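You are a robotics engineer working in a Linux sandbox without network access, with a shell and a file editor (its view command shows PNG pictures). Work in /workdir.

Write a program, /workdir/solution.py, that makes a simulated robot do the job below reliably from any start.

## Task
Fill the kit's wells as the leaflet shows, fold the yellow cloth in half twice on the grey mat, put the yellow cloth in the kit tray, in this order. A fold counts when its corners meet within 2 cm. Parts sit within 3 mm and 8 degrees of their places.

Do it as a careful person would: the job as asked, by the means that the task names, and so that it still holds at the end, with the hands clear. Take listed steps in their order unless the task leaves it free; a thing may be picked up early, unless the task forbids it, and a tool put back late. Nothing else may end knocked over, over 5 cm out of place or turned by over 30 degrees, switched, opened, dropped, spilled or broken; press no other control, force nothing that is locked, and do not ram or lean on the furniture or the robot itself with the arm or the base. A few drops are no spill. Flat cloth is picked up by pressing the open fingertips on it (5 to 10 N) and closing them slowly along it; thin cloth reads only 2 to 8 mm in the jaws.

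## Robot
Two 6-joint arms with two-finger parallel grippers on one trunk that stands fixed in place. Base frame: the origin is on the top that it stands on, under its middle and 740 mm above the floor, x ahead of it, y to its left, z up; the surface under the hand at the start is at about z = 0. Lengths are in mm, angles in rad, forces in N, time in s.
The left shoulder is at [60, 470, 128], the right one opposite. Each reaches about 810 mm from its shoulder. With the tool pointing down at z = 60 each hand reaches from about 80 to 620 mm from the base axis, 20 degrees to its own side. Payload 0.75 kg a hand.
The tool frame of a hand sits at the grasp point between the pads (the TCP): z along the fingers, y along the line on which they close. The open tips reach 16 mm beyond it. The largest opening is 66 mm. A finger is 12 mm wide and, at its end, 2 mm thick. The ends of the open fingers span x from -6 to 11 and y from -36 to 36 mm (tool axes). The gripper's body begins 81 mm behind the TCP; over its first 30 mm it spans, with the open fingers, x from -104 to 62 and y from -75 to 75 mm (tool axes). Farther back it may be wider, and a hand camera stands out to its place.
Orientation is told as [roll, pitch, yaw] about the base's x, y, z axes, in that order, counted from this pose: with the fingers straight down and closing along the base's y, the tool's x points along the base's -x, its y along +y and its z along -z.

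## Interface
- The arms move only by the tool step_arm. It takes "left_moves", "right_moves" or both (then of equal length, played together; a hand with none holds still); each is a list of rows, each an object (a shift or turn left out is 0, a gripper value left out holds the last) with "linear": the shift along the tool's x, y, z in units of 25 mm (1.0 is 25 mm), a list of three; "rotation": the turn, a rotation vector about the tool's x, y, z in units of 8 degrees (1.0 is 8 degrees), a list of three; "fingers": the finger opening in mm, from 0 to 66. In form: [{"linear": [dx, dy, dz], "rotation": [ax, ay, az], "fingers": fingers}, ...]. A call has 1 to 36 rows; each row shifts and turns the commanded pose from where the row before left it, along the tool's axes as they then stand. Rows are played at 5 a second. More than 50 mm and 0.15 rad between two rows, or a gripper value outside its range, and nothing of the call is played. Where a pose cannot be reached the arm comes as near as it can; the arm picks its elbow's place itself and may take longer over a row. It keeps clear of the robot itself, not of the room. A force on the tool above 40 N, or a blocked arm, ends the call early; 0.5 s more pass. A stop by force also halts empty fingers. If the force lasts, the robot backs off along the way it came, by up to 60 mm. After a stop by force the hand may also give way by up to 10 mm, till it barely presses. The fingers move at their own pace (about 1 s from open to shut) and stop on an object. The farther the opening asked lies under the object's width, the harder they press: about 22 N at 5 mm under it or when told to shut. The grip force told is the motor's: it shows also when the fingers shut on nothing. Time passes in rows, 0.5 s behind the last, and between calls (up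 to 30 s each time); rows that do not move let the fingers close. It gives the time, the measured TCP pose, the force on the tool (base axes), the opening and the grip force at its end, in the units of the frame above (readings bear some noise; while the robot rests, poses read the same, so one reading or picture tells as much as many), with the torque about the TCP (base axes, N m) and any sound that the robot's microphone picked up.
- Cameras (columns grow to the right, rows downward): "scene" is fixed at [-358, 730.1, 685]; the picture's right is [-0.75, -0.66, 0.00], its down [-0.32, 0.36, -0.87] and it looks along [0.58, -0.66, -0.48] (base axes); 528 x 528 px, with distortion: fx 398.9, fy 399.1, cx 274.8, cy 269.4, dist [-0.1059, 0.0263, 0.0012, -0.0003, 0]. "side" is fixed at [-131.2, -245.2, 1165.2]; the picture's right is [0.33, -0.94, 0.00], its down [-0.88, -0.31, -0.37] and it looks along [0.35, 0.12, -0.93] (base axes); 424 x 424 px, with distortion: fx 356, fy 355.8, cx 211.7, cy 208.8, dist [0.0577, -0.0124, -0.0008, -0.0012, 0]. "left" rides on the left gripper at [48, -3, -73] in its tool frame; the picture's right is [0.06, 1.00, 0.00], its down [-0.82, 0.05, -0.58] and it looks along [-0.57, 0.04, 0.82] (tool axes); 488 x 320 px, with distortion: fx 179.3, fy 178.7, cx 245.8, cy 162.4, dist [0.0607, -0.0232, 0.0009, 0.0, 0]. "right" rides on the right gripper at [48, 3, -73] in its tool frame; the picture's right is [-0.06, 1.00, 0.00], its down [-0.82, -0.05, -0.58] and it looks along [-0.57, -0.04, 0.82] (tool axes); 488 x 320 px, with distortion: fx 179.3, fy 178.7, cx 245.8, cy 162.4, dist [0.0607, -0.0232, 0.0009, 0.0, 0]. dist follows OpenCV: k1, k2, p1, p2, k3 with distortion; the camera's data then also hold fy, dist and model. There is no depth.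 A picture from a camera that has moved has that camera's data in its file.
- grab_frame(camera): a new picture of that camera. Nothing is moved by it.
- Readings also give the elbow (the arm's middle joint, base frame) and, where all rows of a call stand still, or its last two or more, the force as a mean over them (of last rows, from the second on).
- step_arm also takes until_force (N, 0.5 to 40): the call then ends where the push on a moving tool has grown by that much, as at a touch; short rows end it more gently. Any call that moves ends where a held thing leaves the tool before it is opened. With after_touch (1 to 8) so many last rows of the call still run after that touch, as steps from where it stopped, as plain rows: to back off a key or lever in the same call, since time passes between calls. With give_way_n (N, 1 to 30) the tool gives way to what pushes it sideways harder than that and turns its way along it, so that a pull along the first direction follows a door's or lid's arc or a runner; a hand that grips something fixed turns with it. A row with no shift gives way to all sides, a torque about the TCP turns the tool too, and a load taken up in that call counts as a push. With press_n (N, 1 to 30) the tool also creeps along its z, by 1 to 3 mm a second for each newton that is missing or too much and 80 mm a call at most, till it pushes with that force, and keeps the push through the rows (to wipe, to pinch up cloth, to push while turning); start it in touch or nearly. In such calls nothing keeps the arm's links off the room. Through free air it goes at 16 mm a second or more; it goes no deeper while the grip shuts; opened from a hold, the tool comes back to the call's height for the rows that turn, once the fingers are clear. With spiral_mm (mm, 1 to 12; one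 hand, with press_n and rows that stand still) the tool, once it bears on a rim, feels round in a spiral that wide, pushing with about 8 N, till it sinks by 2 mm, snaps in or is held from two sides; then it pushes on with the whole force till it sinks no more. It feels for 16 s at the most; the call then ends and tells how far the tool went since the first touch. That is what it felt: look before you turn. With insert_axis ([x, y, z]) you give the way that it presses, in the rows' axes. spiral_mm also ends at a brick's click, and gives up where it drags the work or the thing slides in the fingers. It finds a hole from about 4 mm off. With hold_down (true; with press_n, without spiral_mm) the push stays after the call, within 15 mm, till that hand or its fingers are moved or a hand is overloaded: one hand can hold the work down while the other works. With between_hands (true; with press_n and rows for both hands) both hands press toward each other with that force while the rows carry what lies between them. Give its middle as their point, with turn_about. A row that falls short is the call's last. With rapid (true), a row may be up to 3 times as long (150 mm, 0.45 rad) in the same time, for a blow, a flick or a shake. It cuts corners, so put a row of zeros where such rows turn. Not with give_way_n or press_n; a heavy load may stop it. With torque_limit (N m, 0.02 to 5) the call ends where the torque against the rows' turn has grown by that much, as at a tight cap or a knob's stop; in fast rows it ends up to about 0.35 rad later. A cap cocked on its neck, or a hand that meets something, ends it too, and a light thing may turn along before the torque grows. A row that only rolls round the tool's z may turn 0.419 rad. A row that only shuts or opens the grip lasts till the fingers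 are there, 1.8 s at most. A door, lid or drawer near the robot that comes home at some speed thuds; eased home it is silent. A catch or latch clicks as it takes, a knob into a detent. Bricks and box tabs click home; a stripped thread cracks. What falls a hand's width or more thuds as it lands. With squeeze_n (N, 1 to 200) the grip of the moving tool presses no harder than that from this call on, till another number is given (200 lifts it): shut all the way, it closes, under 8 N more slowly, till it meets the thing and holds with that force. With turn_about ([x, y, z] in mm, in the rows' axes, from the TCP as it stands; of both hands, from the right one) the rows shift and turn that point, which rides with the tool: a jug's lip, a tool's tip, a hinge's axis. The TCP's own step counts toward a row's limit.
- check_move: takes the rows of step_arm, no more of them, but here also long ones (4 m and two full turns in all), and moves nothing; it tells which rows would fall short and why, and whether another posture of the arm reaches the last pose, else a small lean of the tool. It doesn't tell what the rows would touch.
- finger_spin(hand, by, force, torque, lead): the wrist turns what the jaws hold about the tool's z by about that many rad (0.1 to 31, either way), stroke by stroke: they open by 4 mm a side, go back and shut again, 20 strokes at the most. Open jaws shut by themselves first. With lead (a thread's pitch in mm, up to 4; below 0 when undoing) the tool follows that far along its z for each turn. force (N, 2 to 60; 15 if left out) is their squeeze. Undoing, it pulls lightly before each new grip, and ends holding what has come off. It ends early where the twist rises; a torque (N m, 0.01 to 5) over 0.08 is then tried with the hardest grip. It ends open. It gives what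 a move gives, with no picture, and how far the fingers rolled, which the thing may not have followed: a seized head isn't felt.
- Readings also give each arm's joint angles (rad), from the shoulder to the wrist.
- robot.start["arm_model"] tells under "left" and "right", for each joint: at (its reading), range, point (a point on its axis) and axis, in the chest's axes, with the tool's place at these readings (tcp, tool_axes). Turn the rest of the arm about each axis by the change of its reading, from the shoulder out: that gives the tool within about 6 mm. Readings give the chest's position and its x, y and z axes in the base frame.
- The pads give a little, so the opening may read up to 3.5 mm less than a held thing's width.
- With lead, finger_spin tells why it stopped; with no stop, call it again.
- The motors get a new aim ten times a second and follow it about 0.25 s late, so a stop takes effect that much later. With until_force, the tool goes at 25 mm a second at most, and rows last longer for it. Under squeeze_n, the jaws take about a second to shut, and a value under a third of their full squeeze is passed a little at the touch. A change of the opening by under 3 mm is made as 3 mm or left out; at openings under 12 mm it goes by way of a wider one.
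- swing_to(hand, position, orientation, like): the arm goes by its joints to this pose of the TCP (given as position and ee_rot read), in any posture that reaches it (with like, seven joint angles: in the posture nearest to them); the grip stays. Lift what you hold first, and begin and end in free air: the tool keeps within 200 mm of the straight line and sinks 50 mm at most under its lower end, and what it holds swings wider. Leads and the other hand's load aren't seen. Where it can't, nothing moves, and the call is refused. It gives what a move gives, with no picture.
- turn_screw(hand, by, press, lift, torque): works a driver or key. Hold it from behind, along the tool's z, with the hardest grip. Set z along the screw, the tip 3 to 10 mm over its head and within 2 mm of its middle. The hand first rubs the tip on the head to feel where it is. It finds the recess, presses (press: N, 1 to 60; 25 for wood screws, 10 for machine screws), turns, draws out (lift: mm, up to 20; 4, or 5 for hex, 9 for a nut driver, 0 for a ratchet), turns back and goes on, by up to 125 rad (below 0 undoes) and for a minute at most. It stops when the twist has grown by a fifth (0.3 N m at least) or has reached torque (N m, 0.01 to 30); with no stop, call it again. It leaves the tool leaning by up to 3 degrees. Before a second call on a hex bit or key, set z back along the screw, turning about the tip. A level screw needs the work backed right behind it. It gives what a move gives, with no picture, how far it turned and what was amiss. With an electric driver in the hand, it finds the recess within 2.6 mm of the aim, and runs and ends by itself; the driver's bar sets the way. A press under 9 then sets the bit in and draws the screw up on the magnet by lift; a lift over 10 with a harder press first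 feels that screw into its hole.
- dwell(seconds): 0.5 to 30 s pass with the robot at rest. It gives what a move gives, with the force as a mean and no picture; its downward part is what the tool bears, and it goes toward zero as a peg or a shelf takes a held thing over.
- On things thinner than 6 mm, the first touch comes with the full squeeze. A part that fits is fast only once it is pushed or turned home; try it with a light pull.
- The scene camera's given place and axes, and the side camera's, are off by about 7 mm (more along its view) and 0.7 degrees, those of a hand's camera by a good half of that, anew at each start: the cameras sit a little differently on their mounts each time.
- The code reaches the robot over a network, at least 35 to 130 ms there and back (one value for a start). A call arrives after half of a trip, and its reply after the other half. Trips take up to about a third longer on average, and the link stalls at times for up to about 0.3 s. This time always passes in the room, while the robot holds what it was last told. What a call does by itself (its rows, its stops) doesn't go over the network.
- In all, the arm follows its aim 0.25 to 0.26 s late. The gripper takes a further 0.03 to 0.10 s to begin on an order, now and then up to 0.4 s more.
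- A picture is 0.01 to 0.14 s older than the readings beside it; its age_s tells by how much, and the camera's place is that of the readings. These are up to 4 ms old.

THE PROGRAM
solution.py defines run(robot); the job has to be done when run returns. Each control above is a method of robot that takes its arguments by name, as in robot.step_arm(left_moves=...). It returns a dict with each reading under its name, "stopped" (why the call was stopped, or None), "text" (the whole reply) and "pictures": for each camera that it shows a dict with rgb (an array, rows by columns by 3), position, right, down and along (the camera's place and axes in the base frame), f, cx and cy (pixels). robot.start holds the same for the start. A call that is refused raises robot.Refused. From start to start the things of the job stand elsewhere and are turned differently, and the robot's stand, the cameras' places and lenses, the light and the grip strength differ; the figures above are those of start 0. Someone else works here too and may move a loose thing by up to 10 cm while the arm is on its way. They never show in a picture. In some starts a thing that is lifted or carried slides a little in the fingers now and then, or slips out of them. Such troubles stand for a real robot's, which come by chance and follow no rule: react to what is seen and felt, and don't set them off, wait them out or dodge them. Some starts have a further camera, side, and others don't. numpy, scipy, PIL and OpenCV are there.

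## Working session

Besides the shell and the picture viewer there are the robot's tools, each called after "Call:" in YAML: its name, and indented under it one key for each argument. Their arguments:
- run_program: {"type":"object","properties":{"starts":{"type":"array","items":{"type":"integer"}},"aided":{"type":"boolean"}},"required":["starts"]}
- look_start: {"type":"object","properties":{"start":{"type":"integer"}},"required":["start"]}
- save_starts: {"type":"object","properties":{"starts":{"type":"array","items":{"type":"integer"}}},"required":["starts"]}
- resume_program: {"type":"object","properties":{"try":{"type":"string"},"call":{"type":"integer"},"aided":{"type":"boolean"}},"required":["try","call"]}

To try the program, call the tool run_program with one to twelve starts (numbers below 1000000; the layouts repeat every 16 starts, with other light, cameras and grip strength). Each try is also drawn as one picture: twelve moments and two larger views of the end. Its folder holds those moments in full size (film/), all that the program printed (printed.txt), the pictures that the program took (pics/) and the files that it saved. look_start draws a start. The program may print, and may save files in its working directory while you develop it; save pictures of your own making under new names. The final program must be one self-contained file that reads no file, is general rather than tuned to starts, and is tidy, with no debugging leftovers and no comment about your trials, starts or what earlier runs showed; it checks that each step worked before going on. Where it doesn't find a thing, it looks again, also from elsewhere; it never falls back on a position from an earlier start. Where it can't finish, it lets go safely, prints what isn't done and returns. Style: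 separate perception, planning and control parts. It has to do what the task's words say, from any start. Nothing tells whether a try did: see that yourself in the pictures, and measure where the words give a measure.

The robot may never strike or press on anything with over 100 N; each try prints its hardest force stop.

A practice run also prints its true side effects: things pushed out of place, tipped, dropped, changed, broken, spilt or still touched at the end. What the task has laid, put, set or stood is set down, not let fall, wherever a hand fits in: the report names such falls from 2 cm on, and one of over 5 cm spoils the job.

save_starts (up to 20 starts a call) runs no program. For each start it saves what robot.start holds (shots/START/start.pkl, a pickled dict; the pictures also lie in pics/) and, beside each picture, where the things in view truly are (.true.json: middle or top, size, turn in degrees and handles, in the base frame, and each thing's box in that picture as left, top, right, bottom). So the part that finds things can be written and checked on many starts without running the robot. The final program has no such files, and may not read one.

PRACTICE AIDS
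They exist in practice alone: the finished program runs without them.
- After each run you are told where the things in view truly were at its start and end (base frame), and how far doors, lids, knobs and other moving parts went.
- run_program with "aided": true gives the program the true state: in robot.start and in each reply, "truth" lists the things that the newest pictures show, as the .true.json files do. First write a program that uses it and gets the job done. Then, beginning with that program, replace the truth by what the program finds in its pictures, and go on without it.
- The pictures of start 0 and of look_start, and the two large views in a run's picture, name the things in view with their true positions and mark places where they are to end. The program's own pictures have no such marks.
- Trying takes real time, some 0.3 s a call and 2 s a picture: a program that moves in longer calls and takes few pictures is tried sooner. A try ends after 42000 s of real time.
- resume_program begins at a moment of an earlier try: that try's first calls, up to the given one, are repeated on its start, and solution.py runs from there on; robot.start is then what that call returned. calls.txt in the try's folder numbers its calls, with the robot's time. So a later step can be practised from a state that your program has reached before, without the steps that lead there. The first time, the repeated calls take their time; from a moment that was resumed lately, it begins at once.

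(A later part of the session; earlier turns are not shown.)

```bash
cd /workdir; cat src/84_cloth.py; cat src/55_cloth_plans.py
```

```text
# ======================================================================================
# The job: the cloth
# ======================================================================================

class Cloth:
    """Opens and folds the cloth and lays it in the tray, judging from its outline after each move what has to come next."""

    FORM_AFTER = {"pull": SHEET, "spread away": SHEET, "spread near": SHEET, "first fold": STRIP, "peel": STRIP, "second fold": PACKET}
    MOST_MOVES = 60

    def __init__(self, driver, scene, outline):
        self.driver, self.scene, self.outline = driver, scene, outline
        self.grips, self.planner = Grips(driver, scene), ClothPlanner(driver.arms, scene)
        self.form, self.spoilt, self.made, self.left_at = SHEET, False, [], []
        self.moves_left = self.MOST_MOVES
        self.look(outline.centre)

    @property
    def slack(self):
        """How much less neat a fold may look, once half of the moves are used up."""
        return np.clip((self.MOST_MOVES / 2 - self.moves_left) / 4, 0, 4)

    def fold_twice(self):
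        self.work_till(lambda: self.form == PACKET and not self.spoilt)

    def stow(self):
        """Lays the packet in the tray, and tells whether its folds have held."""
        self.work_till(lambda: self.spoilt or self.outline.lies_in_bay(self.scene.tray))
        return not self.spoilt

    def work_till(self, is_done):
        failures, shifted = 0, False
        while self.moves_left:
            self.moves_left -= 1
            moves = list(itertools.islice(self.planner.next_moves(self.outline, self.form, self.spoilt, self.made, self.left_at), failures + 1))
            if not moves:
                if self.spoilt or self.form == SHEET:
                    raise Unfinished("the hands can't get at the cloth")
                self.spoilt = True
                continue
            move, spot = moves[-1], self.outline.centre
            LOG("MOVE", move.kind, round(merit_of(move.sweeps)), {n: (s.poses[0](TIP), np.round(s.poses[0].R[:, 2] * 100), np.round(s.poses[-1].R[:, 2] * 100)) for n, s in move.sweeps.items()})
            try:
                self.grips.approach(move.sweeps)
                shifted = not shifted and any(self.outline.has_moved(self.driver.look(name)) for name in move.sweeps)
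                if not shifted:
                    self.make(move)
                    failures, spot = 0, move.middle
            except Hindered as reason:
                LOG("HINDERED", reason)
                failures += 1
            self.look(spot)
            self.spoilt = self.form != SHEET and (self.spoilt or not self.outline.has_form(self.form, self.slack))
            if is_done():
                return
        raise Unfinished("the cloth doesn't come to lie as it should")

    def make(self, move):
        try:
            self.grips.drag(move) if move.is_drag else self.grips.lay(move)
        except Hindered:
            self.grips.give_up(move.sweeps)
            raise
        self.form = self.FORM_AFTER.get(move.kind, self.form)
        self.made = [move.kind] if self.spoilt else self.made + [move.kind]
        self.left_at = [move.sweeps[name].poses[-1](TIP) for name in sorted(move.sweeps)]

    def look(self, spot):
        """Finds the cloth's outline round a spot; looks on where it goes out of sight, and elsewhere if it isn't there."""
        views, elsewhere, unsure = [], list(SEARCH_SPOTS), 0
        while unsure < 3:
            name = "right" if spot[1] < -100 else "left"
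            self.grips.park(OTHER[name])
            for pose in cloth_lookouts(self.driver.arms[name], spot, {SHEET: 150, STRIP: 90}.get(self.form, 70)):
                with contextlib.suppress(Hindered):
                    self.driver.swing(self.scene, name, pose, FULL_GAP)
                views.append(self.driver.look(name))
            self.outline = Outline(views, self.scene, spot, 400, 2)
            if self.outline.area < 0.05 * CLOTH_SIDE ** 2:
                if not elsewhere:
                    raise Unfinished("the cloth can't be found")
                spot, views = elsewhere.pop(), []
            elif self.outline.sure.mean() > 0.97:
                break
            else:
                spot, unsure = self.outline.points[~self.outline.sure].mean(0), unsure + 1
        LOOKED(self, len(views))


# ======================================================================================
# The job as a whole
# ======================================================================================

STEPS = ["fill the wells", "fold the cloth twice", "put the folded cloth in the tray"]


def run(robot):
    driver, done = Driver(robot), 0
    try:
        scene, outline = survey(driver)
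        kit = Kit(driver, scene)
        kit.fill()
        done = 1
        cloth = Cloth(driver, scene, outline)
        while done < len(STEPS):
            cloth.fold_twice()
            done = 2
            kit.check_tray()
            done = 3 if cloth.stow() else 1
        print("Done: the wells are filled, and the cloth is folded twice and lies in the tray.")
    except Exception as reason:
        LOG(__import__("traceback").format_exc())
        print(f"Not done: {', '.join(STEPS[done:])}.  Reason: {reason}.")
        with contextlib.suppress(robot.Refused):
            driver.retire()


# ======================================================================================
# Planning: sweeps with the cloth
# ======================================================================================

# How a hand may lean: about the line on which its fingers close, and toward the inner finger.
LEVEL_LEANS = grid([0, -7, 7, -14, 14, -21, 21, -28, 28], [0]) * DEG
FREE_LEANS = np.r_[grid([0, -7, 7, -14, 14, -21, 21, -28, 28, -38, 38, -50, 50], [0]), grid([0, -14, 14, -28, 28, -42, 42], [-18, 18]),
                   grid([0, -20, 20, -38, 38], [-38, 38])] * DEG
HOVER = 90.0
RELEASE_GAP, DRAW_OFF, PACKET_DRAW = 13.0, 24.0, 14.0
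IMPOSSIBLE = -500


@dataclass
class Stop:
    """A place that the fingertips pass and the way from them in which the inner finger lies.

    The hand may turn from that way by play.  If it is to be level, both fingertips are equally high, unless a tilt lowers the outer one.
    """
    point: np.ndarray
    inner: np.ndarray
    play: float = 0.0
    level: bool = False
    tilt: float = 0.0


@dataclass
class Sweep:
    """The tool poses of one hand from its pinch to its release; side is that of the inner finger along the tool's y."""
    poses: list
    surfaces: list
    side: int
    gap: float
    merit: float


def rate(room, ease=1.0):
    """What it costs to have this little room round an arm, and this little ease in its joints."""
    return room - 16 + 30 * np.minimum(ease - 0.3, 0) - 1e3 * ((room < 2) | (ease < 0.04))


class Choices:
    """All ways in which a hand can stand at each of its stops, and how good they are by room and reach."""

    def __init__(self, arm, scene, stops, gap, side):
        self.side, self.gap, self.stages = side, gap, []
        for stop in stops:
            body = tips = hand_points(gap if stop is stops[0] else 8)
            if stop is stops[-1] and self.stages:
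                body = np.r_[body, hand_points(RELEASE_GAP + 5)[::2] - side * DRAW_OFF * Y]
            leans = FREE_LEANS if self.stages and not stop.level else LEVEL_LEANS
            stances = np.array([(*lean, turn) for lean in leans for turn in {0, -stop.play, stop.play}])
            yaw = bearing(side * stop.inner) - np.pi / 2
            poses = [tool_pose(stop.point, yaw + turn, pitch, side * (stop.tilt - toward)) * Pose(-TIP) for pitch, toward, turn in stances]
            lowest = 0.1 if self.stages else stop.point[2] + 0.1
            poses = [pose.shifted(max(lowest - pose(tips)[:, 2].min(), 0) * Z) for pose in poses]
            joints = np.array([arm.joints(pose) for pose in poses])
            ease = np.array([arm.margin(q) for q in joints])
            kept = np.flatnonzero(ease >= min(0.04, ease.max()))
            poses, surfaces = [poses[index] for index in kept], np.float32([arm.surfaces(q, body) for q in joints[kept]])
            merit = rate(self.room(scene, surfaces), ease[kept]) - 5 * norm(stances[kept] * [1, 1.5, 3])
            if not self.stages:
                above = [arm.joints(pose.shifted(HOVER * Z)) for pose in poses]
                merit += rate(self.room(scene, np.array([arm.surfaces(q, body) for q in above])), np.array([arm.margin(q) for q in above])) / 2
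                merit -= 20 * stances[kept, 0] ** 2
            good = np.argsort(-merit)[:40]
            self.stages.append(([poses[index] for index in good], joints[kept][good], surfaces[good], merit[good], stances[kept, 0][good]))

    @staticmethod
    def room(scene, surfaces):
        return room_for(scene, np.maximum(surfaces[:, 0], [-np.inf, -np.inf, 0]))

    def best(self, stiffness, others=None):
        """The best sweep, if twisting the cloth costs stiffness and the other arm has these surfaces at the stops."""
        totals, trails, last = np.zeros(1), [[]], None
        for index, (_, joints, surfaces, merit, pitches) in enumerate(self.stages):
            if others is not None:
                merit = merit + rate(room_beside(others[index], surfaces))
            table = totals[:, None] + merit
            if last is not None:
                steps = abs(last[0][:, None] - joints)[..., 3:].max(-1)
                table = table - 6 * steps - 1e3 * (steps > 2.6) - stiffness * abs(last[1][:, None] - pitches)
            totals, trails, last = table.max(0), [trails[before] + [choice] for choice, before in enumerate(table.argmax(0))], (joints, pitches)
        chosen = list(zip(self.stages, trails[totals.argmax()]))
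        return Sweep([stage[0][choice] for stage, choice in chosen], [stage[2][choice] for stage, choice in chosen],
                     self.side, self.gap, totals.max())


def merit_of(sweeps):
    return sum(sweep.merit for sweep in sweeps.values())


def best_sweeps(arms, scene, stops, gap, stiffness):
    """The best way to take one hand, or both together, through their stops, leaning as room and reach need."""
    choices = {name: [Choices(arms[name], scene, own, gap, side) for side in (1, -1)] for name, own in stops.items()}

    def best(name, others=None):
        return max((choice.best(stiffness, others) for choice in choices[name]), key=lambda sweep: sweep.merit)

    alone = {name: best(name) for name in stops}
    if len(stops) == 1 or merit_of(alone) < IMPOSSIBLE:
        return alone
    plans = []
    for first, second in itertools.permutations(stops):
        plan = {first: best(first, [[stop.point + np.outer(np.arange(0, 240, 20), Z)] * 2 for stop in stops[second]])}
        for name, other in ((second, first), (first, second), (second, first)):
            plan[name] = best(name, plan[other].surfaces)
        plans.append(plan)
    return max(plans, key=merit_of)


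def is_clear_between(arms, scene, sweeps):
    """Whether there is room and reach on the legs from stop to stop too."""
    paths = joint_paths(arms, {name: sweep.poses for name, sweep in sweeps.items()}, 200)
    surfaces = {name: np.array([arms[name].surfaces(q, hand_points(8)) for q in path]) for name, path in paths.items()}
    if len(sweeps) == 2 and min(room_beside(*pair) for pair in zip(*surfaces.values())) <= 0:
        return False
    return all(Choices.room(scene, surfaces[name]).min() > 0 and min(map(arms[name].margin, path)) > -0.1 for name, path in paths.items())


def plan_sweeps(arms, scene, stops, gap, stiffness=0.0):
    """The sweeps through the stops; None if there is no room or reach for them."""
    for part in ({name: own[:1] for name, own in stops.items()}, stops):
        sweeps = best_sweeps(arms, scene, part, gap, stiffness)
        if merit_of(sweeps) < IMPOSSIBLE:
            return None
    if not is_clear_between(arms, scene, sweeps):
        LOG("not clear between")
        return None
    return sweeps


# ======================================================================================
# Planning: what to do with the cloth
# ======================================================================================

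SPREAD_GAP, FOLD_GAP, ARCH_GAP, STOW_GAP = 42, 44, 62, 38
ARCH_DRAW, ARCH_HEIGHTS, ARCH_INSETS = 45, {"right": 22, "left": 13}, {"right": 14, "left": 18}
# How far from the packet's free end the inner finger stands to clasp its fold, and the tilt that takes the outer one under it.
CLASP_REACH, CLASP_TILT = 130, 10 * DEG
# Where the folded edge is laid, the best place first, and the way there: x in that place's frame, z, and a swerve and a tilt in degrees.
STRIP_PLACES = [placed(x, y, -37 * DEG) * Pose(50 * X) for x, y in ((210, 112), (212, 124), (198, 112), (200, 126), (225, 124))]
STRIP_WAY = [(-178, 155, 0, 0), (-158, 129, 0, 0), (-113, 117, 0, 0), (-22, 26, 0, 0), (0, 7, 0, 0)]
PACKET_PLACES = [placed(x, y, yaw * DEG) for x, y, yaw in ((182, 58, -128), (190, 55, -135), (172, 72, -135), (195, 70, -128), (172, 58, -150))]
PACKET_WAY = [(-190, 155, -20, 45), (-170, 129, -20, 55), (-133, 116, 0, 55), (-48, 25, 0, 30), (-30, 11, 0, 10), (0, 9, 0, 0)]
BEHIND_FOLD = -57 * X
OPENING_PLACE = np.array([230.0, 140.0, 0.0])


@dataclass
class Move:
    """Something to do with the cloth: the hands' sweeps, where its middle will lie then, and how hard the fingertips press at first."""
    kind: str
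    sweeps: dict
    middle: np.ndarray
    force: float

    @property
    def is_drag(self):
        """Whether the cloth is only drawn over the table, from one stop to another."""
        return all(len(sweep.poses) == 2 for sweep in self.sweeps.values())

    @property
    def summit(self):
        """The number of the highest stop, at which the cloth is left a moment to come to rest."""
        return int(np.argmax([pose(TIP)[2] for pose in next(iter(self.sweeps.values())).poses]))


def turning(start, end, share):
    return heading(bearing(start) + share * wrap(bearing(end) - bearing(start)))


def line_across(start, end):
    """A frame midway between two points with its y toward the second, and half their distance."""
    return placed(*(start + end)[:2] / 2, bearing(np.cross(end - start, Z))), norm(end - start) / 2


def middle_line(outline, way):
    """The same for the line that halves the cloth across this way."""
    tips = outline.quad(way)
    return line_across(*(tips[[0, 3]] + tips[[1, 2]]) / 2)


def gate_of(scene):
    """A frame in the gap between the mast and the nearest part in its well, with its x on the way into the tray's bay."""
    part = min(PARTS, key=lambda part: norm(scene.tray(part.well.p)))
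    well = at_height(scene.tray(part.well.p), 0)
    return line_across(ROBOT_FOOTPRINTS[0][2] * unit(well), well - part.radius * unit(well))[0]


def edge_options(outline, creased):
    """Pairs of corners to lift the cloth by, anticlockwise, those first that are likeliest to be the ends of one of its edges.
< truncated lines 312-330 >
...= np.sign(place.R[0, 0])
    ends = np.array([pinches[name].point for name in ("right", "left")])
    across, half, stops = unit(ends[1] - ends[0]), norm(ends[1] - ends[0]) / 2, {}
    inner = np.sign(pinches["left"].inner @ np.cross(across, Z)) * way * place.R[:, 0]
    path = [(-268, 300), (-258, 240), (-215, 218), (-113, 105), (-40, 25), (0, 6)]
    for name, side in (("right", -1), ("left", 1)):
        pinch = pinches[name]
        halfway = (ends.mean(0) + place(path[0][0] * X)) / 2 + side * (half - 3) * turning(across, way * place.R[:, 1], 0.5)
        stops[name] = [pinch, Stop(pinch.point - side * 3 * across + 70 * Z, pinch.inner, 20 * DEG),
                       Stop(halfway + 220 * Z, turning(pinch.inner, inner, 0.5), 20 * DEG)]
        stops[name] += [Stop(place([x, way * side * half, z]), inner) for x, z in path]
    return stops


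def folding_stops(line, spots, place, way):
    """Stops that pinch the cloth at spots along a frame's y, lift it till its halves hang together, and lay it down by a way to a place.

    Its free end brushes the table in passing and so trails flat, and the rest comes down drawn tight.
    With a swerve the left hand starts farther back, turned by that angle about the right one, and so brushes longer.
    With a tilt it bends the layers less on their way to the table, so that they are less staggered.
    """
    stops = {}
    for name, y in spots.items():
        slack = y - np.sign(y)
        stops[name] = [Stop(line(y * Y), -line.R[:, 0]), Stop(line([0, slack, 153]), -line.R[:, 0])]
        for x, z, swerve, tilt in way:
            frame, tilt = place * placed(x, spots["right"], swerve * DEG), tilt * DEG * (name == "left")
            stops[name].append(Stop(frame([0, slack - spots["right"], z]), -frame.R[:, 0], level=z < 30 or tilt > 0, tilt=tilt))
    return stops


def skimming(layers):
    """How far above the table the fingertips begin to feel for the top one of so many layers."""
    return (1.5 + 2 * layers) * Z if layers else 0 * Z


def in_a_row(made, kind):
    return len(list(itertools.takewhile(lambda move: move.startswith(kind), made[::-1])))


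class ClothPlanner:
    """Gives the moves for which there is room and reach, the best first."""

    def __init__(self, arms, scene):
        self.arms, self.scene = arms, scene
        far_edge = grid([132], np.linspace(-170, 170, 12), [5])
        squares = [placed(x, 165, 0) for x in range(255, 210, -5)]
        self.square = next((square for square in squares if room_for(scene, square(far_edge)) > 10), squares[-1])

    def next_moves(self, outline, form, spoilt, made, left_at):
        """Moves that bring the job on from a form of the cloth, or undo it if it is spoilt.

        made lists the kinds of move so far, and left_at is where the fingers last let go.
        """
        if spoilt:
            is_strip = outline.shape()[0][-1] > 0.75 * CLOTH_SIDE
            yield from self.openings(outline) if is_strip else self.peels(outline)
            yield from self.shifts(outline, OPENING_PLACE)
        elif form != SHEET:
            yield from self.second_folds(outline) if form == STRIP else self.stows(outline)
            yield from self.shifts(outline, (STRIP_PLACES if form == STRIP else PACKET_PLACES)[0](BEHIND_FOLD))
        elif outline.has_form(SHEET, np.clip(1.5 * (len(made) - 12), 0, 12)):
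            yield from self.first_folds(outline)
        if spoilt or form == SHEET:
            yield from self.opening_moves(outline, made, left_at)

    def opening_moves(self, outline, made, left_at):
        pulled, slid, share = in_a_row(made, "pull"), in_a_row(made, "slide"), outline.area / CLOTH_SIDE ** 2
        if (in_a_row(made, "spread") and share > 0.75) or (0 < slid < 3 and share < 0.95):
            way = 1 if made[-1].endswith("near") else -1
            for sign in (1, -1):
                yield from itertools.islice(self.unrollings(outline, sign * way), 1)
        pulls = self.pulls(outline, left_at[-1] if pulled else np.inf)
        if len(made) < 2 or (share > 0.9 and pulled < 4):
            yield from itertools.islice(pulls, 1)
        doubled = share < 0.7 and any(kind.startswith("spread") for kind in made)
        for first, second, sure in edge_options(outline, [] if pulled or slid else left_at)[:5]:
            if (sure and share > 0.4) or pulled >= (3 if doubled else 5):
                LOG("EDGE", sure, [(c.tip[:2], WHICH(c)) for c in (first, second)])
                yield from itertools.islice(self.spreads(outline, [first.tip, second.tip], 2 * doubled if sure else 3), 1)
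        yield from pulls

    def moves(self, kind, stops, middle, gap, force, stiffness=20):
        """The move through these stops, or none if it can't be made."""
        sweeps = plan_sweeps(self.arms, self.scene, stops, gap, stiffness)
        return [Move(kind, sweeps, middle, force)] if sweeps else []

    def drags(self, kind, point, shift, middle):
        """Moves that draw a point of the cloth along under the shut fingertips of either hand."""
        for name, yaw in itertools.product(self.arms, np.array([0, 90, 45, -45]) * DEG):
            yield from self.moves(kind, {name: [Stop(place, heading(yaw), level=True) for place in (point, point + shift)]}, middle, 0, 6)

    def lies_free(self, points, margin):
        """Whether these points are on the mat and clear of all things."""
        return room_for(self.scene, points + margin * Z) > margin and (abs(self.scene.mat.inverse()(points)[:, :2]) <= MAT_HALF[:2] + 1).all()

    def pull_options(self, outline, last):
        """Corners and shifts to draw them outward by, those first that take up most slack and leave the cloth nearest to its place."""
        corners, options = outline.outer_corners(), []
        for index, corner in enumerate(corners):
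            others = np.roll([other.tip for other in corners], -index, 0)[1:]
            spans, full = norm(corner.tip - others), (CLOTH_SIDE - 4) * np.sqrt([1, 2, 1])
            ways = unit(np.linspace(unit(corner.tip - others[0]), unit(corner.tip - others[2]), 9))
            for shift in (ways[:, None] * np.arange(30, 340, 15)[:, None]).reshape(-1, 3):
                goal = corner.tip + shift
                drawn = norm(goal - others)
                tips = np.r_[[goal], goal + np.minimum(drawn, full)[:, None] * unit(others - goal)]
                taken_up = np.minimum(drawn - spans, np.maximum(np.minimum(4 * (full - spans - 6), 1.2 * (full - spans) + 30), 0))
                merit = taken_up @ [1, 0.5, 1] * (0.6 + 0.4 * corner.merit) * (0.4 if norm(corner.tip - last) < 60 else 1)
                (x, y, _), middle = self.square.inverse()([goal, tips.mean(0)])
                merit -= norm(middle * [1, 0.6, 0]) ** 2 / 60 + (abs(x) - 0.75 * abs(y)) ** 2 / 80 + 0.05 * norm(shift)
                if x < 146 and y < 222:
                    options.append((merit, corner, shift, tips))
        for _, corner, shift, tips in sorted(options, key=lambda option: -option[0]):
            trail = np.r_[np.linspace(tips, np.roll(tips, 1, 0), 12).reshape(-1, 3), np.linspace(corner.tip, tips[0], 12)]
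            if room_for(self.scene, trail + 6 * Z) > 6 and self.lies_free(tips[:1], 6):
                yield corner, shift

    def pulls(self, outline, last):
        """Moves that draw a corner outward over the table."""
        for corner, shift in itertools.islice(self.pull_options(outline, last), 0, 90, 3):
            point = outline.foothold(corner.tip, corner.inward, 12)
            if point is not None:
                LOG("PULL", corner.tip, shift, WHICH(corner), round(norm(point - corner.tip)))
                yield from itertools.islice(self.drags("pull", point, shift, self.square(-20 * X)), 1)

    def shifts(self, outline, goal):
        """Moves that draw the folded cloth to a goal by its leading edge."""
        shift = goal - outline.centre
        lead = outline.points[(unit(outline.points - outline.centre) @ shift).argmax()]
        return self.drags("shift", lead - 25 * unit(shift), shift, goal) if norm(shift) > 25 else []

    def spreads(self, outline, tips, layers):
        """Moves that lift the cloth by a pair of corners and lay it out, away from the robot or toward it.

        Where there may be several layers, they skim the top one, a little farther in.
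        """
        inner = np.cross(Z, unit(tips[1] - tips[0]))
        points = [outline.foothold(tip, inner, SPREAD_GAP + 14 * bool(layers)) for tip in tips]
        if any(point is None for point in points) or norm(points[0] - points[1]) < 190:
            return
        options = [("spread away", ("right", "left"), placed(103, 0, 0))]
        options += [("spread near", ("left", "right"), placed(x, y, np.pi)) for x, y in ((-155, 40), (-145, 30), (-130, 30), (-120, 10))]
        for kind, names, place in options:
            pinches = {name: Stop(point + skimming(layers), inner, 15 * DEG * bool(layers)) for name, point in zip(names, points)}
            place = self.square * place
            if unit(pinches["left"].point - pinches["right"].point)[1] > -0.2:
                yield from self.moves(kind, spread_stops(pinches, place), place(-130 * X), SPREAD_GAP, 0 if layers else 5, stiffness=0)

    def unrollings(self, outline, way):
        """Moves that draw the spread cloth away (way 1) or near (-1), so that a tuck in the trailing edge rolls out."""
        edge, _ = line_across(*outline.quad(way * X)[1:3])
        for shift in grid([65, 50], [0, 20, -20, 40, -40, 60, -60], [0]) @ edge.R.T:
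            if self.lies_free(outline.points[::10] + shift, 4):
                stops = [Stop(edge(-25 * X) + step, edge.R[:, 1]) for step in (0, shift)]
                yield from self.moves("slide away" if way > 0 else "slide near", {"left": stops}, outline.centre + shift, 60, 6)

    def openings(self, outline):
        """Moves that spread a strip out again by the corners of its top layer."""
        along = outline.long_way(Y)
        left, right = outline.quad(np.cross(Z, along))[1:3]
        for inset in (26, 40, 12):
            yield from itertools.islice(self.spreads(outline, [left - inset * along, right + inset * along], 2), 1)

    def peels(self, outline):
        """Moves that skim the packet's top layer at its free end and draw it away from the fold, which so rolls open."""
        gate, tray = gate_of(self.scene), self.scene.tray
        end = line_across(*outline.quad(gate.R[:, 0])[[0, 3]])[0]
        in_tray = (abs(tray.inverse()(end(42 * X))) < TRAY_RIM).all()
        start = end([42, 0, TRAY_FLOOR * in_tray]) + skimming(4)
        if in_tray:
            via = [Stop(gate([x, 0, 62]), gate.R[:, 0], 15 * DEG) for x in (40, -25)]
            options = [(via, gate * Pose(x * X)) for x in (-240, -210, -180)]
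        else:
            ways = heading(np.array([80, 72, 88, 64, 96, 110]) * DEG)
            options = [([], placed(*(start + 310 * way)[:2], bearing(-way))) for way in ways if norm(start - OPENING_PLACE) < 140]
            options = [option for option in options if room_for(self.scene, option[1](grid(np.arange(-50, 300, 10), [-80, 80], [8]))) > 8]
        for via, place in options:
            stops = [Stop(start, end.R[:, 0], 15 * DEG), Stop(start + end.R @ [-15, 0, 38], end.R[:, 0], 15 * DEG)] + via
            stops += [Stop(place([x, 0, z]), place.R[:, 0], 15 * DEG) for x, z in ((-25, 45), (0, 10))]
            yield from self.moves("peel", {"right" if in_tray else "left": stops}, place(110 * X), SPREAD_GAP, 0)

    def first_folds(self, outline):
        """Moves that pinch the flat cloth at both ends of its middle line, and lay it down as a strip."""
        line, half = middle_line(outline, X)
        for place in STRIP_PLACES:
            stops = folding_stops(line, {"right": 20 - half, "left": half - 20}, place, STRIP_WAY)
            yield from self.moves("first fold", stops, place(BEHIND_FOLD), FOLD_GAP, 8)

    def second_folds(self, outline):
        """Moves that pinch both layers of the strip at the ends of its middle line, and lay it down as a packet that faces the gate."""
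        line, half = middle_line(outline, outline.long_way(gate_of(self.scene).R[:, 0]))
        for place in PACKET_PLACES:
            stops = folding_stops(line * Pose(ARCH_DRAW * Y), {"right": half - ARCH_INSETS["right"], "left": ARCH_INSETS["left"] - half}, place, PACKET_WAY)
            for name, (first, *_) in stops.items():
                stops[name][:1] = [Stop(first.point + shift, first.inner, level=True) for shift in (-ARCH_DRAW * line.R[:, 1], ARCH_HEIGHTS[name] * Z)]
            yield from self.moves("second fold", stops, place(BEHIND_FOLD), FOLD_GAP, 8)

    def stows(self, outline):
        """Moves that take the packet by its fold and draw it over the rim into the tray's bay, so low that it never hangs."""
        gate, tray = gate_of(self.scene), self.scene.tray
        way = [Stop(gate([x, 0, z]), -gate.R[:, 0]) for x, z in ((-25, 53), (40, 58))]
        way += [Stop(tray(point), tray.R @ heading(turn * DEG), level=point[2] < 40) for point, turn in
                (((-42, 55, 58), 75), ((-38, -10, 48), 90), ((-34, -42, 30), 90), ((-32, -62, TRAY_FLOOR + 10), 90))]
        tips = outline.quad(gate.R[:, 0])
        back, edge = (tips[0] + tips[3]) / 2, line_across(*tips[1:3])[0]
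        for deeper, force in ((0, 4), (2, 7), (10, 8)):
            point = edge([edge.inverse()(back)[0] + CLASP_REACH + STOW_GAP / 2 - deeper, 0, 0.5])
            point += self.scene.floor_at(point) * Z
            ahead = [stop for stop in way[:-3] if (stop.point - point) @ gate.R[:, 0] > 10] + way[-3:]
            stops = [Stop(point, -edge.R[:, 0], tilt=CLASP_TILT), Stop(point + edge.R @ [5, 0, 30], -edge.R[:, 0])] + ahead
            yield from self.moves("stow", {"right": stops}, at_height(tray(-32 * X), 0), STOW_GAP, force)


def cloth_lookouts(arm, spot, spread):
    """Tool poses from which a hand's camera sees the table round a spot, strip by strip, from as nearly above as it can."""
    toward = np.sign(arm.shoulder[1])
    poses = []
    for x, y in np.array([(-0.45, 0.95), (0.45, 0.3), (-0.45, -0.3), (0.45, -0.95)]) * [spread, toward * spread]:
        target = at_height(spot, 0) + [x, y, 0]
        options = (gaze(arm, target + [0, toward * 70, height] + back * unit((arm.shoulder - target) * [1, 1, 0]), target, -toward * 90 * DEG)
                   for back in (0, 40, -40, 80, -80, 120, 170, 230, 300) for height in (330, 290))
        poses += itertools.islice((pose for pose in options if arm.margin(arm.joints(pose)) > 0.06), 1)
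    return poses


def gaze(arm, eye, spot, yaw):
    """A tool pose with the camera at eye that has a spot in the part of its picture that the fingers leave free."""
    level = tool_pose([0, 0, 0], yaw).R
    sight, wanted = level @ unit([-0.25, 0, 1]), unit(spot - eye)
    R = rotation(unit(np.cross(sight, wanted)) * np.arccos(sight @ wanted)) @ level
    return Pose(eye - R @ arm.mount.p, R)
```

```bash
cd /workdir; cat src/10_geometry.py src/20_parts.py src/30_views.py
```

```text
"""Fill the cleaning kit's wells, fold the yellow cloth twice and lay it in the kit tray.

The file has five parts: geometry and the known shapes, perception, planning, control, and the job
that ties them together.  Lengths are in mm, angles in rad unless a name says otherwise.
"""
import contextlib
import copy
import itertools
from dataclasses import dataclass, field

import cv2
import numpy as np
from scipy.ndimage import gaussian_filter1d, map_coordinates, minimum_filter1d
from scipy.spatial import cKDTree
from scipy.spatial.distance import pdist
from scipy.spatial.transform import Rotation

# ======================================================================================
# Geometry and known shapes
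# ======================================================================================

X, Y, Z = np.eye(3)
DEG = np.pi / 180
POINTING_DOWN = np.diag([-1.0, 1.0, -1.0])


class Unfinished(Exception):
    """A step of the job could not be done."""


class Hindered(Unfinished):
    """A move could not be made as planned; another may do."""


def rotation(vector):
    return cv2.Rodrigues(np.asarray(vector, float))[0]


def rotation_vector(matrix):
    return Rotation.from_matrix(matrix).as_rotvec()


def norm(vectors):
    return np.linalg.norm(vectors, axis=-1)


def unit(vectors):
    vectors = np.asarray(vectors, float)
    return vectors / np.maximum(norm(vectors), 1e-9)[..., None]


def wrap(angle):
    return (angle + np.pi) % (2 * np.pi) - np.pi


def heading(angle):
    """Level unit vectors at these angles from the x axis."""
    return np.stack([np.cos(angle), np.sin(angle), np.zeros_like(angle, float)], -1)


def bearing(vector):
    return np.arctan2(vector[1], vector[0])


def at_height(point, z):
    return np.array([point[0], point[1], z], float)


def grid(*axes):
    return np.array(list(itertools.product(*axes)), float)


class Pose:
    """A rigid placement; calling it maps points from its own frame to the outer one."""

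    def __init__(self, p=(0, 0, 0), R=np.eye(3)):
        self.p, self.R = np.array(p, float), np.array(R, float)

    def __call__(self, points):
        return np.asarray(points, float) @ self.R.T + self.p

    def __mul__(self, other):
        return Pose(self(other.p), self.R @ other.R)

    def inverse(self):
        return Pose(-self.R.T @ self.p, self.R.T)

    def shifted(self, shift):
        return Pose(self.p + shift, self.R)

    def nudged(self, twist):
        """Shifted by twist[:3] and turned about its own origin by twist[3:]."""
        return Pose(self.p + twist[:3], rotation(twist[3:]) @ self.R)

    @property
    def yaw(self):
        return bearing(self.R[:, 0])

    @property
    def facing(self):
        """The yaw of a tool pose: the way that the hand's camera looks."""
        return wrap(bearing(self.R[:, 1]) - np.pi / 2)


def placed(x, y, yaw):
    """The pose of a thing that stands on the table."""
    return Pose([x, y, 0], rotation(yaw * Z))


def tool_pose(position, yaw, pitch=0.0, roll=0.0):
    """A tool pose; with no pitch and roll the fingers point down, and the camera looks along yaw."""
    return Pose(position, Rotation.from_euler("xyz", [roll, pitch, yaw]).as_matrix() @ POINTING_DOWN)


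def robust_fit(residuals, start, prior, spread, scale, rounds=5):
    """Gauss-Newton fit that plays down residuals beyond scale; prior and spread hold each unknown."""
    x = np.array(start, float)
    for _ in range(rounds):
        r = residuals(x)
        jacobian = np.array([residuals(x + step) - r for step in np.diag(spread * 1e-3)]).T * 1e3
        weight = 1 / (scale ** 2 + r ** 2) / 4
        hessian = jacobian.T @ (jacobian * weight[:, None]) + np.eye(len(x))
        x = x - spread * np.linalg.solve(hessian, jacobian.T @ (weight * r) + (x - prior) / spread)
    return x


class Arm:
    """Kinematics of one arm, and the errors by which its true pose differs from the one read.

    The errors are six joint offsets, two bends under the arm's weight, the shift and tilt of its
    foot and the shift and turn of the hand's camera.
    """

    ERROR_SPREAD = np.r_[np.array([1.5, 1, 1, 3, 2, 3, 0.5, 0.5]) * DEG, 3, 3, 2, 0.2 * DEG, 0.2 * DEG,
                         4, 4, 4, np.full(3, 0.4 * DEG)]
    ELBOW_LEAST_Y = -605.0

    def __init__(self, model, chest):
        joints = [0, 1, 3, 4, 5, 6]
        shoulder, elbow, wrist = np.array(model["point"])[[1, 3, 5]]
        self.shoulder = shoulder + chest
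        self.upper, self.fore = norm(elbow - shoulder), norm(wrist - elbow)
        self.hand = norm(model["tcp"] - wrist)
        outward = np.cross(model["axis"][1], Z)
        self.bend = np.arctan2((elbow - shoulder) @ outward, (elbow - shoulder)[2]) - model["at"][1]
        self.limits = np.array(model["range"])[joints]
        self.errors = np.zeros(len(self.ERROR_SPREAD))
        self.mount = None

    def elbow_and_wrist(self, q):
        outward = heading(q[0])
        upper, fore = q[1] + self.bend, q[1] + q[2]
        elbow = self.shoulder + self.upper * (np.sin(upper) * outward + np.cos(upper) * Z)
        return elbow, elbow + self.fore * (np.sin(fore) * outward + np.cos(fore) * Z)

    def read_pose(self, q):
        """The tool pose that the robot tells at these joint angles."""
        R = (rotation(q[0] * Z) @ rotation((q[1] + q[2]) * Y)
             @ rotation(q[3] * Z) @ rotation(q[4] * Y) @ rotation(q[5] * Z))
        return Pose(self.elbow_and_wrist(q)[1] + self.hand * R[:, 2], R)

    def read_joints(self, pose):
        """Inverse of read_pose, elbow up and wrist bent down; the arm is stretched if too short."""
        wrist = pose.p - self.hand * pose.R[:, 2] - self.shoulder
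        reach = norm(wrist)
        cosines = np.array([self.upper ** 2 + reach ** 2 - self.fore ** 2, self.fore ** 2 + reach ** 2 - self.upper ** 2])
        raised, lowered = np.arccos(np.clip(cosines / (2 * reach * np.array([self.upper, self.fore])), -1, 1))
        waist, slope = bearing(wrist), np.arccos(wrist[2] / reach)
        shoulder, fore = slope - raised - self.bend, slope + lowered
        W = (rotation(waist * Z) @ rotation(fore * Y)).T @ pose.R
        return np.array([waist, shoulder, fore - shoulder, np.arctan2(W[1, 2], W[0, 2]),
                         np.arccos(np.clip(W[2, 2], -1, 1)), np.arctan2(W[2, 1], -W[2, 0])])

    def levers(self, q):
        """How far the arm's weight hangs out from the shoulder and from the elbow, about 0 to 1."""
        fore = np.sin(q[1] + q[2])
        return np.array([0.6 * np.sin(q[1] + self.bend) + 0.4 * fore, fore])

    def joint_errors(self, q, errors):
        return errors[:6] + np.r_[0, errors[6:8] * (self.levers(q) - [0.5, 0.9]), 0, 0, 0]

    def foot_error(self, errors):
        tilt = rotation([errors[11], errors[12], 0])
        return Pose(errors[8:11] + self.shoulder - tilt @ self.shoulder, tilt)

    def true_pose(self, q, errors=None):
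        errors = self.errors if errors is None else errors
        return self.foot_error(errors) * self.read_pose(q + self.joint_errors(q, errors))

    def true_mount(self, errors=None):
        """The hand camera's pose in the tool frame."""
        return self.mount.nudged((self.errors if errors is None else errors)[13:])

    def joints(self, pose):
        """The joint readings at which the tool truly has this pose."""
        q = self.read_joints(self.foot_error(self.errors).inverse() * pose)
        return q - self.joint_errors(q, self.errors)

    def least_lean(self, waist):
        """How far the shoulder may turn back before the elbow comes near the wall."""
        return -self.bend - np.arcsin(min((self.shoulder[1] - self.ELBOW_LEAST_Y) / (self.upper * max(np.sin(waist), 1e-3)), 1))

    def margin(self, q):
        """The least angle left to a joint's end, the wall, a stretched elbow or a straight wrist."""
        return min((q - self.limits[:, 0]).min(), (self.limits[:, 1] - q).min(), q[1] - self.least_lean(q[0]),
                   q[2] - self.bend - 0.2, q[4] - 0.2, 2.0 - abs(q[3]))

    def within_reach(self, q):
        least = [-9, self.least_lean(q[0]), self.bend + 0.1, -9, -9, -9]
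        return np.clip(q, np.maximum(self.limits[:, 0] + 0.02, least), self.limits[:, 1] - 0.02)

    def surfaces(self, q, body):
        """Points on the forearm and those of body, given in the tool frame: where they truly are, and where the robot takes them to be."""
        elbow, wrist = self.elbow_and_wrist(q)
        side = np.cross(Z, heading(q[0]))
        under = unit(np.cross(wrist - elbow, side))
        forearm = np.linspace(elbow, wrist, 14)[:, None] + 35 * np.array([side, -side, under, -under])
        return np.array([np.r_[pose(body), forearm.reshape(-1, 3)] for pose in (self.true_pose(q), self.read_pose(q))])


# A finger's cross-sections in the tool frame: z, least x, greatest x, thickness beyond the opening.
FINGER_SECTIONS = [(16, -1, 9, 2), (-10, -10, 17, 12), (-40, -20, 34, 24), (-70, -20, 30, 24)]
# A finger as the hand's camera sees it: two convex pieces, with y counted from the opening.
FINGER_PIECES = np.array([[(9.3, 0, 16.3), (-1, 0, 16.3), (9.3, 2, 16.3), (15, 11, -10), (17.5, 17, -27), (-25, 5, -60), (0, 30, -55)],
                          [(17, 14, -20), (17.5, 17, -27), (20, 30, -36), (17, 60, -40), (-20, 110, -58), (-25, 5, -60), (0, 5, -20)]])
TIP = np.array([4.0, 0.0, 16.0])
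PAD = np.array([4.0, 0.0, 10.0])
FULL_GAP = 66.0

TRAY_RIM = np.array([133.4, 127.8, 30.4])
TRAY_FOOT = np.array([130.2, 126.1, 5.0])
TRAY_INSIDE = np.array([129.2, 123.5])
TRAY_FLOOR = 4.0
FOAM_FRONT, FOAM_TOP = 65.7, 28.5
WELLS_X = 100.5
MAT_HALF = np.array([310.0, 460.0, 0.0])
LEAFLET_HALF = np.array([96.5, 210.0, 0.0])
LEAFLET_HEIGHT = 265.0
CLOTH_SIDE = 300.0


def hand_points(gap):
    """Points on those faces of a hand that can meet something, in the tool frame."""
    sections = np.array(FINGER_SECTIONS[::-1], float)
    fingers = []
    for z in (16, 7, -2, -11, -21, -32, -44, -57):
        low, high, thick = (np.interp(z, sections[:, 0], column) for column in sections.T[1:])
        sides = gap / 2 + np.linspace(0, thick, 2 + int(thick / 13))
        fingers.append(grid(np.linspace(low, high, 2 + int((high - low) / 13)), np.r_[sides, -sides], [z]))
    wrist = [48 * heading(np.arange(12) * np.pi / 6) + z * Z for z in (-125, -160, -195, -230)]
    return np.concatenate(fingers + wrist + [grid(np.linspace(-22, 28, 5), np.linspace(-78, 78, 13), [-72]),
                                             grid([40, 52, 64], [-18, -6, 6, 18], [-68]),
                                             grid(np.linspace(-112, -36, 7), np.linspace(-33, 33, 6), [-85]),
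                                             grid([-112, 66], [-30, 0, 30], [-115, -145])])


@dataclass(eq=False)
class Part:
    """A round part of the kit and its well.

    The profile runs from the foot up: height, radius, and the colour of the band below that height.
    The mark is the colour by which the part is found.
    """
    name: str
    well_y: float
    well_radius: float
    grip_height: float
    mark: str
    profile: list

    def __post_init__(self):
        self.heights, self.radii = np.array([ring[:2] for ring in self.profile], float).T
        self.height, self.radius = self.heights[-1], self.radii.max()
        self.well = Pose([WELLS_X, self.well_y, TRAY_FLOOR])

    def radius_at(self, z):
        return np.interp(z, self.heights, self.radii, left=0, right=0)

    def colour_at(self, z):
        return self.profile[np.clip(np.searchsorted(self.heights, z), 1, len(self.profile) - 1)][2]

    def rings(self, heights, spokes=12, beyond=0.0):
        """Points round the part at these heights, on its surface or so far beyond it."""
        z, angle = grid(heights, np.arange(spokes) * 2 * np.pi / spokes).T
        return (self.radius_at(z)[:, None] + beyond) * heading(angle) + z[:, None] * Z

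    def is_clear(self, points, eye, reaches, room):
        """Whether the line from each point toward the eye stays that much outside the part at these reaches."""
        line = points[:, None] + unit(eye - points)[:, None] * reaches[:, None]
        inside = (line[..., 2] > 0) & (line[..., 2] < self.height)
        return ~(inside & (norm(line[..., :2]) < self.radius_at(line[..., 2]) + room)).any(1)


# In the order of the leaflet's steps.
PARTS = [
    Part("swab tube", -57.6, 13.73, 62, "purple",
         [(0, 12.1, "pale"), (1, 13.1, "pale"), (71.7, 13.1, "pale"), (83.5, 13.1, "purple")]),
    Part("air blower", -9.6, 19.85, 38, "black",
         [(0, 16.1, "black"), (3.5, 17, "black"), (7.5, 17.9, "black"), (12.3, 18.7, "black"), (18, 19.1, "black"),
          (23.6, 19.2, "black"), (29.3, 18.8, "black"), (35, 18, "black"), (40.7, 16.6, "black"), (45.4, 15, "black"),
          (50.2, 12.7, "black"), (54, 10.1, "black"), (57.8, 6.1, "black"), (65.5, 6.1, "steel"), (69.5, 3, "steel"),
          (97.3, 1.5, "steel")]),
    Part("dust brush", -99.4, 11.16, 41, "red",
         [(0, 9, "red"), (1, 10, "red"), (37.6, 10, "red"), (50.4, 9.5, "steel"), (69, 11.7, "black")]),
    Part("spray bottle", 98.6, 17.28, 52, "green",
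         [(0, 15.6, "pale"), (1, 16.6, "pale"), (65.3, 16.6, "pale"), (76.7, 10.5, "pale"), (99.5, 10.5, "green")]),
    Part("putty jar", 45.4, 22.95, 37, "orange",
         [(0, 21, "rust"), (1, 22, "rust"), (8.6, 22, "rust"), (30, 22, "pale"), (44.7, 22, "orange")]),
]


# ======================================================================================
# Perception: pictures
# ======================================================================================

class View:
    """A picture with its lens and the best known pose of its camera."""

    def __init__(self, picture):
        self.rgb = np.asarray(picture["rgb"], np.float32)
        self.focal = np.array([picture["f"], picture.get("fy", picture["f"])], float)
        self.centre = np.array([picture["cx"], picture["cy"]], float)
        self.distortion = np.array(picture.get("dist", np.zeros(5)), float)
        axes = Rotation.from_matrix(np.array([picture["right"], picture["down"], picture["along"]]).T)
        self.pose = self.read_pose = Pose(picture["position"], axes.as_matrix())
        self.hidden = np.zeros(self.rgb.shape[:2], np.uint8)
        self.hand = self.joints = self.gap = None
        self._colours = {}

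    def project(self, points, pose=None):
        """Pixels of points; those behind the camera land far outside the picture."""
        local = (pose or self.pose).inverse()(points)
        depth = np.maximum(local[..., 2], 1e-3)
        x, y = local[..., 0] / depth, local[..., 1] / depth
        k1, k2, p1, p2, k3 = self.distortion
        bx, by = np.clip(x, -2, 2), np.clip(y, -2, 2)
        r2 = np.minimum(x * x + y * y, 3.2)
        gain = 1 + r2 * (k1 + r2 * (k2 + r2 * k3))
        return self.centre + self.focal * np.stack([x * gain + 2 * p1 * bx * by + p2 * (r2 + 2 * bx * bx),
                                                    y * gain + p1 * (r2 + 2 * by * by) + 2 * p2 * bx * by], -1)

    def hide(self, points, pose=None, border=3):
        """Marks the outline of a convex thing as hiding what lies behind it."""
        pixels = np.clip(self.project(points, pose), -3000, 3000).astype(np.int32)
        hull = cv2.convexHull(pixels)
        cv2.fillConvexPoly(self.hidden, hull, 1)
        cv2.polylines(self.hidden, [hull], True, 1, 2 * border)

    def hide_small(self, points, radius):
        """Marks balls of this radius round the points as hiding what lies behind them."""
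        depths = self.pose.inverse()(points)[:, 2]
        for pixel, depth in zip(self.project(points[depths > 30]), depths[depths > 30]):
            cv2.circle(self.hidden, tuple(np.clip(pixel, -999, 999).astype(int).tolist()), int(self.focal[0] * radius / depth) + 1, 1, -1)

    def hide_fingers(self, mount, border=3, least_x=-np.inf):
        """Starts the hidden area anew with the hand's fingers, as far as they lie beyond least_x."""
        self.hidden = np.zeros_like(self.hidden)
        for side, piece in itertools.product((1, -1), np.maximum(FINGER_PIECES, [least_x, -np.inf, -np.inf])):
            self.hide((piece + self.gap / 2 * Y) * [1, side, 1], mount, border)

    def lookup(self, image, pixels):
        """The image's values at these pixels, and whether each is in the picture and not hidden."""
        height, width = self.hidden.shape
        u, v = np.rint(np.clip(pixels[..., 0], 0, width - 1)).astype(int), np.rint(np.clip(pixels[..., 1], 0, height - 1)).astype(int)
        seen = (u > 0) & (u < width - 1) & (v > 0) & (v < height - 1) & (self.hidden[v, u] == 0)
        return image[v, u], seen

    @property
    def balanced(self):
        """The picture with its colour cast and brightness taken out, the grey mat being 1."""
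        if "balanced" not in self._colours:
            colours, seen = self.lookup(self.rgb, self.project(grid(range(0, 440, 15), range(-500, 380, 15), [0])))
            grey = seen & (np.ptp(colours, axis=1) < 0.25 * colours.max(1)) & (colours.mean(1) > 70)
            samples = colours[grey & (colours.max(1) < 248)], colours[grey]
            mat = next((np.median(sample, 0) for sample in samples if len(sample) > 20), np.array([135, 135, 145]))
            self._colours["balanced"] = (self.rgb / mat).astype(np.float32)
        return self._colours["balanced"]

    @property
    def yellowness(self):
        """About 1 on the cloth and 0 on the mat, and in proportion where the two blend."""
        r, g, b = np.moveaxis(self.balanced, -1, 0)
        light = cv2.GaussianBlur((r + g + b) / 3, (0, 0), 1.5) + 0.1
        return cv2.GaussianBlur((g - b - 2 * np.maximum(r - g - 0.35 * light, 0) - 2 * np.maximum(g - r - 0.1 * light, 0)) / light, (0, 0), 0.5)

    def colour(self, name):
        """A map from -1 to 1 of how much each pixel is of the named colour; "not blue" and such work too."""
        if name.startswith("not "):
            return -self.colour(name[4:])
        if name not in self._colours:
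            r, g, b = np.moveaxis(cv2.GaussianBlur(self.balanced, (0, 0), 0.7), -1, 0)
            light = (r + g + b) / 3
            tests = COLOURS[name](r / (light + 0.1), g / (light + 0.1), b / (light + 0.1), light)
            self._colours[name] = np.clip(np.min(tests, 0) / 0.08, -1, 1).astype(np.float32)
        return self._colours[name]


# Each colour is a list of tests that must be positive, on the shares of r, g and b and on the lightness.
COLOURS = {
    "blue": lambda r, g, b, light: [b - r - 0.33, g - r - 0.08, b - g, light - 0.3],
    "wood": lambda r, g, b, light: [r - b - 0.22, 0.7 - (r - b), light - 0.75],
    "mat": lambda r, g, b, light: [0.16 - abs(r - b), 0.16 - abs(g - b), light - 0.62, 1.28 - light],
    "white": lambda r, g, b, light: [0.3 - abs(r - b), light - 1.28],
    "dark": lambda r, g, b, light: [0.3 - abs(r - b), 0.58 - light],
    "black": lambda r, g, b, light: [0.3 - abs(r - b), 0.3 * (0.45 - light)],
    "yellow": lambda r, g, b, light: [g - b - 0.45, 0.42 - (r - g), r - g + 0.1],
    "orange": lambda r, g, b, light: [r - g - 0.42, g - b - 0.12],
    "red": lambda r, g, b, light: [r - g - 0.35, 0.15 - abs(g - b)],
    "green": lambda r, g, b, light: [g - r - 0.25, g - b - 0.05],
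    "purple": lambda r, g, b, light: [b - g - 0.28, r - g - 0.05],
}


def likeness(view, template, place):
    """How well a view agrees with a template, a list of (colour, points), for each of many places.

    place maps the template's points to an array of places by points by 3.
    """
    total = 0
    for colour, points in template:
        values, seen = view.lookup(view.colour(colour), view.project(place(points)))
        total = total + (values * seen).sum(-1)
    return total


def likeness_on_table(views, template, places):
    """The same summed over views, for places given as rows of x, y and yaw."""
    forward = heading(places[:, 2])[:, None]
    left, origin = np.cross(Z, forward), (places * [1, 1, 0])[:, None]
    spread = {id(p): origin + p[:, :1] * forward + p[:, 1:2] * left + p[:, 2:] * Z for _, p in template}
    return sum((likeness(view, template, lambda points: spread[id(points)]) for view in views), np.zeros(len(places)))


def search_table(views, template, xs, ys, yaws, tries=1):
    """The best place of a template: on a grid, then on a finer grid round each of the best few."""
    places, results = grid(xs, ys, yaws), []
    steps = np.array([axis[1] - axis[0] for axis in (xs, ys, yaws)])
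    coarse = likeness_on_table(views, template, places)
    for _ in range(tries):
        best = places[coarse.argmax()]
        coarse[(abs(places - best) < 1.5 * steps).all(1)] = -np.inf
        near = best + steps * grid(*[np.linspace(-1, 1, 9)] * 3)
        scores = likeness_on_table(views, template, near)
        results.append((scores.max(), near[scores >= scores.max() - 0.02 * abs(scores.max())].mean(0)))
    return placed(*max(results, key=lambda result: result[0])[1])


@dataclass
class Edge:
    """Points on an edge of a thing, each with the edge's direction and a direction out of the thing."""
    points: np.ndarray
    along: np.ndarray
    outward: np.ndarray

    @staticmethod
    def line(start, end, outward, count):
        points = np.linspace(start, end, count)
        return Edge(points, np.tile(unit(points[-1] - points[0]), (count, 1)), np.tile(outward, (count, 1)))

    @staticmethod
    def circle(centre, radius, angles):
        outward = heading(angles)
        return Edge(centre + radius * outward, np.cross(Z, outward), outward)

    @staticmethod
    def joined(edges):
        return Edge(*(np.concatenate([getattr(e, name) for e in edges]) for name in ("points", "along", "outward")))


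@dataclass
class Sighting:
    """Where a view shows the points of an edge; only the offset across the edge is known."""
    points: np.ndarray
    pixels: np.ndarray
    across: np.ndarray

    def misses(self, view, camera):
        """Offsets in pixels, were the camera at this pose in the edge's own frame."""
        return ((view.project(self.points, camera) - self.pixels) * self.across).sum(1)

    @staticmethod
    def joined(sightings):
        return Sighting(*(np.concatenate([getattr(s, name) for s in sightings]) for name in ("points", "pixels", "across")))


def sight(view, camera, edge, image, reach, least_step, use_hidden=False):
    """Finds, within reach pixels of each point of an edge, where the image falls most steeply outward.

    In an image with several channels any change of colour counts.
    """
    pixels = view.project(edge.points, camera)
    seen = view.lookup(view.hidden, pixels)[1] | use_hidden
    edge, pixels = Edge(edge.points[seen], edge.along[seen], edge.outward[seen]), pixels[seen]
    along = unit(view.project(edge.points + 0.1 * edge.along, camera) - pixels)
    across = along[:, ::-1] * [-1, 1]
    across *= np.sign(((view.project(edge.points + 0.1 * edge.outward, camera) - pixels) * across).sum(1))[:, None]
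    offsets = np.arange(-reach - 0.75, reach + 0.76, 0.25)
    spots = (pixels[:, None, None] + offsets[:, None, None] * across[:, None, None]
             + np.array([-1, 0, 1])[:, None] * along[:, None, None])
    profile = np.stack([map_coordinates(channel, [spots[..., 1], spots[..., 0]], order=1, mode="nearest").mean(2)
                        for channel in np.moveaxis(np.atleast_3d(image), -1, 0)], -1)
    step, offsets = profile[:, :-6] - profile[:, 6:], offsets[3:-3]
    step = step[..., 0] if image.ndim == 2 else norm(step)
    peak, height = step.argmax(1), step.max(1)
    weight = np.maximum(step - height[:, None] / 2, 0) * (abs(offsets - offsets[peak, None]) < 1.6) + 1e-9
    found = pixels + across * (weight @ offsets / weight.sum(1))[:, None]
    good = (height > least_step) & (peak > 0) & (peak < len(offsets) - 1) & (view.lookup(view.hidden, found)[1] | use_hidden)
    return Sighting(edge.points[good], found[good], across[good])


def track(views, sighter, place, spread, reaches):
    """Fits a thing's pose, place(unknowns), to its edges; gives it and the count of edge points that agree."""
    def misses(x):
        frame = place(x).inverse()
        return np.concatenate([seen.misses(view, frame * view.pose) for view, seen in zip(views, found)])

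    x = np.zeros(len(spread))
    for reach in reaches:
        found = [sighter(view, place(x).inverse() * view.pose, reach) for view in views]
        x = robust_fit(misses, x, 0, np.array(spread, float), reach / 6, rounds=3)
    return place(x), int((abs(misses(x)) < 0.7).sum())


def on_table(pose):
    """The ways in which a thing can move on the table: along x, along y and in yaw."""
    return lambda x: pose.nudged(np.array([x[0], x[1], 0, 0, 0, x[2]]))
```

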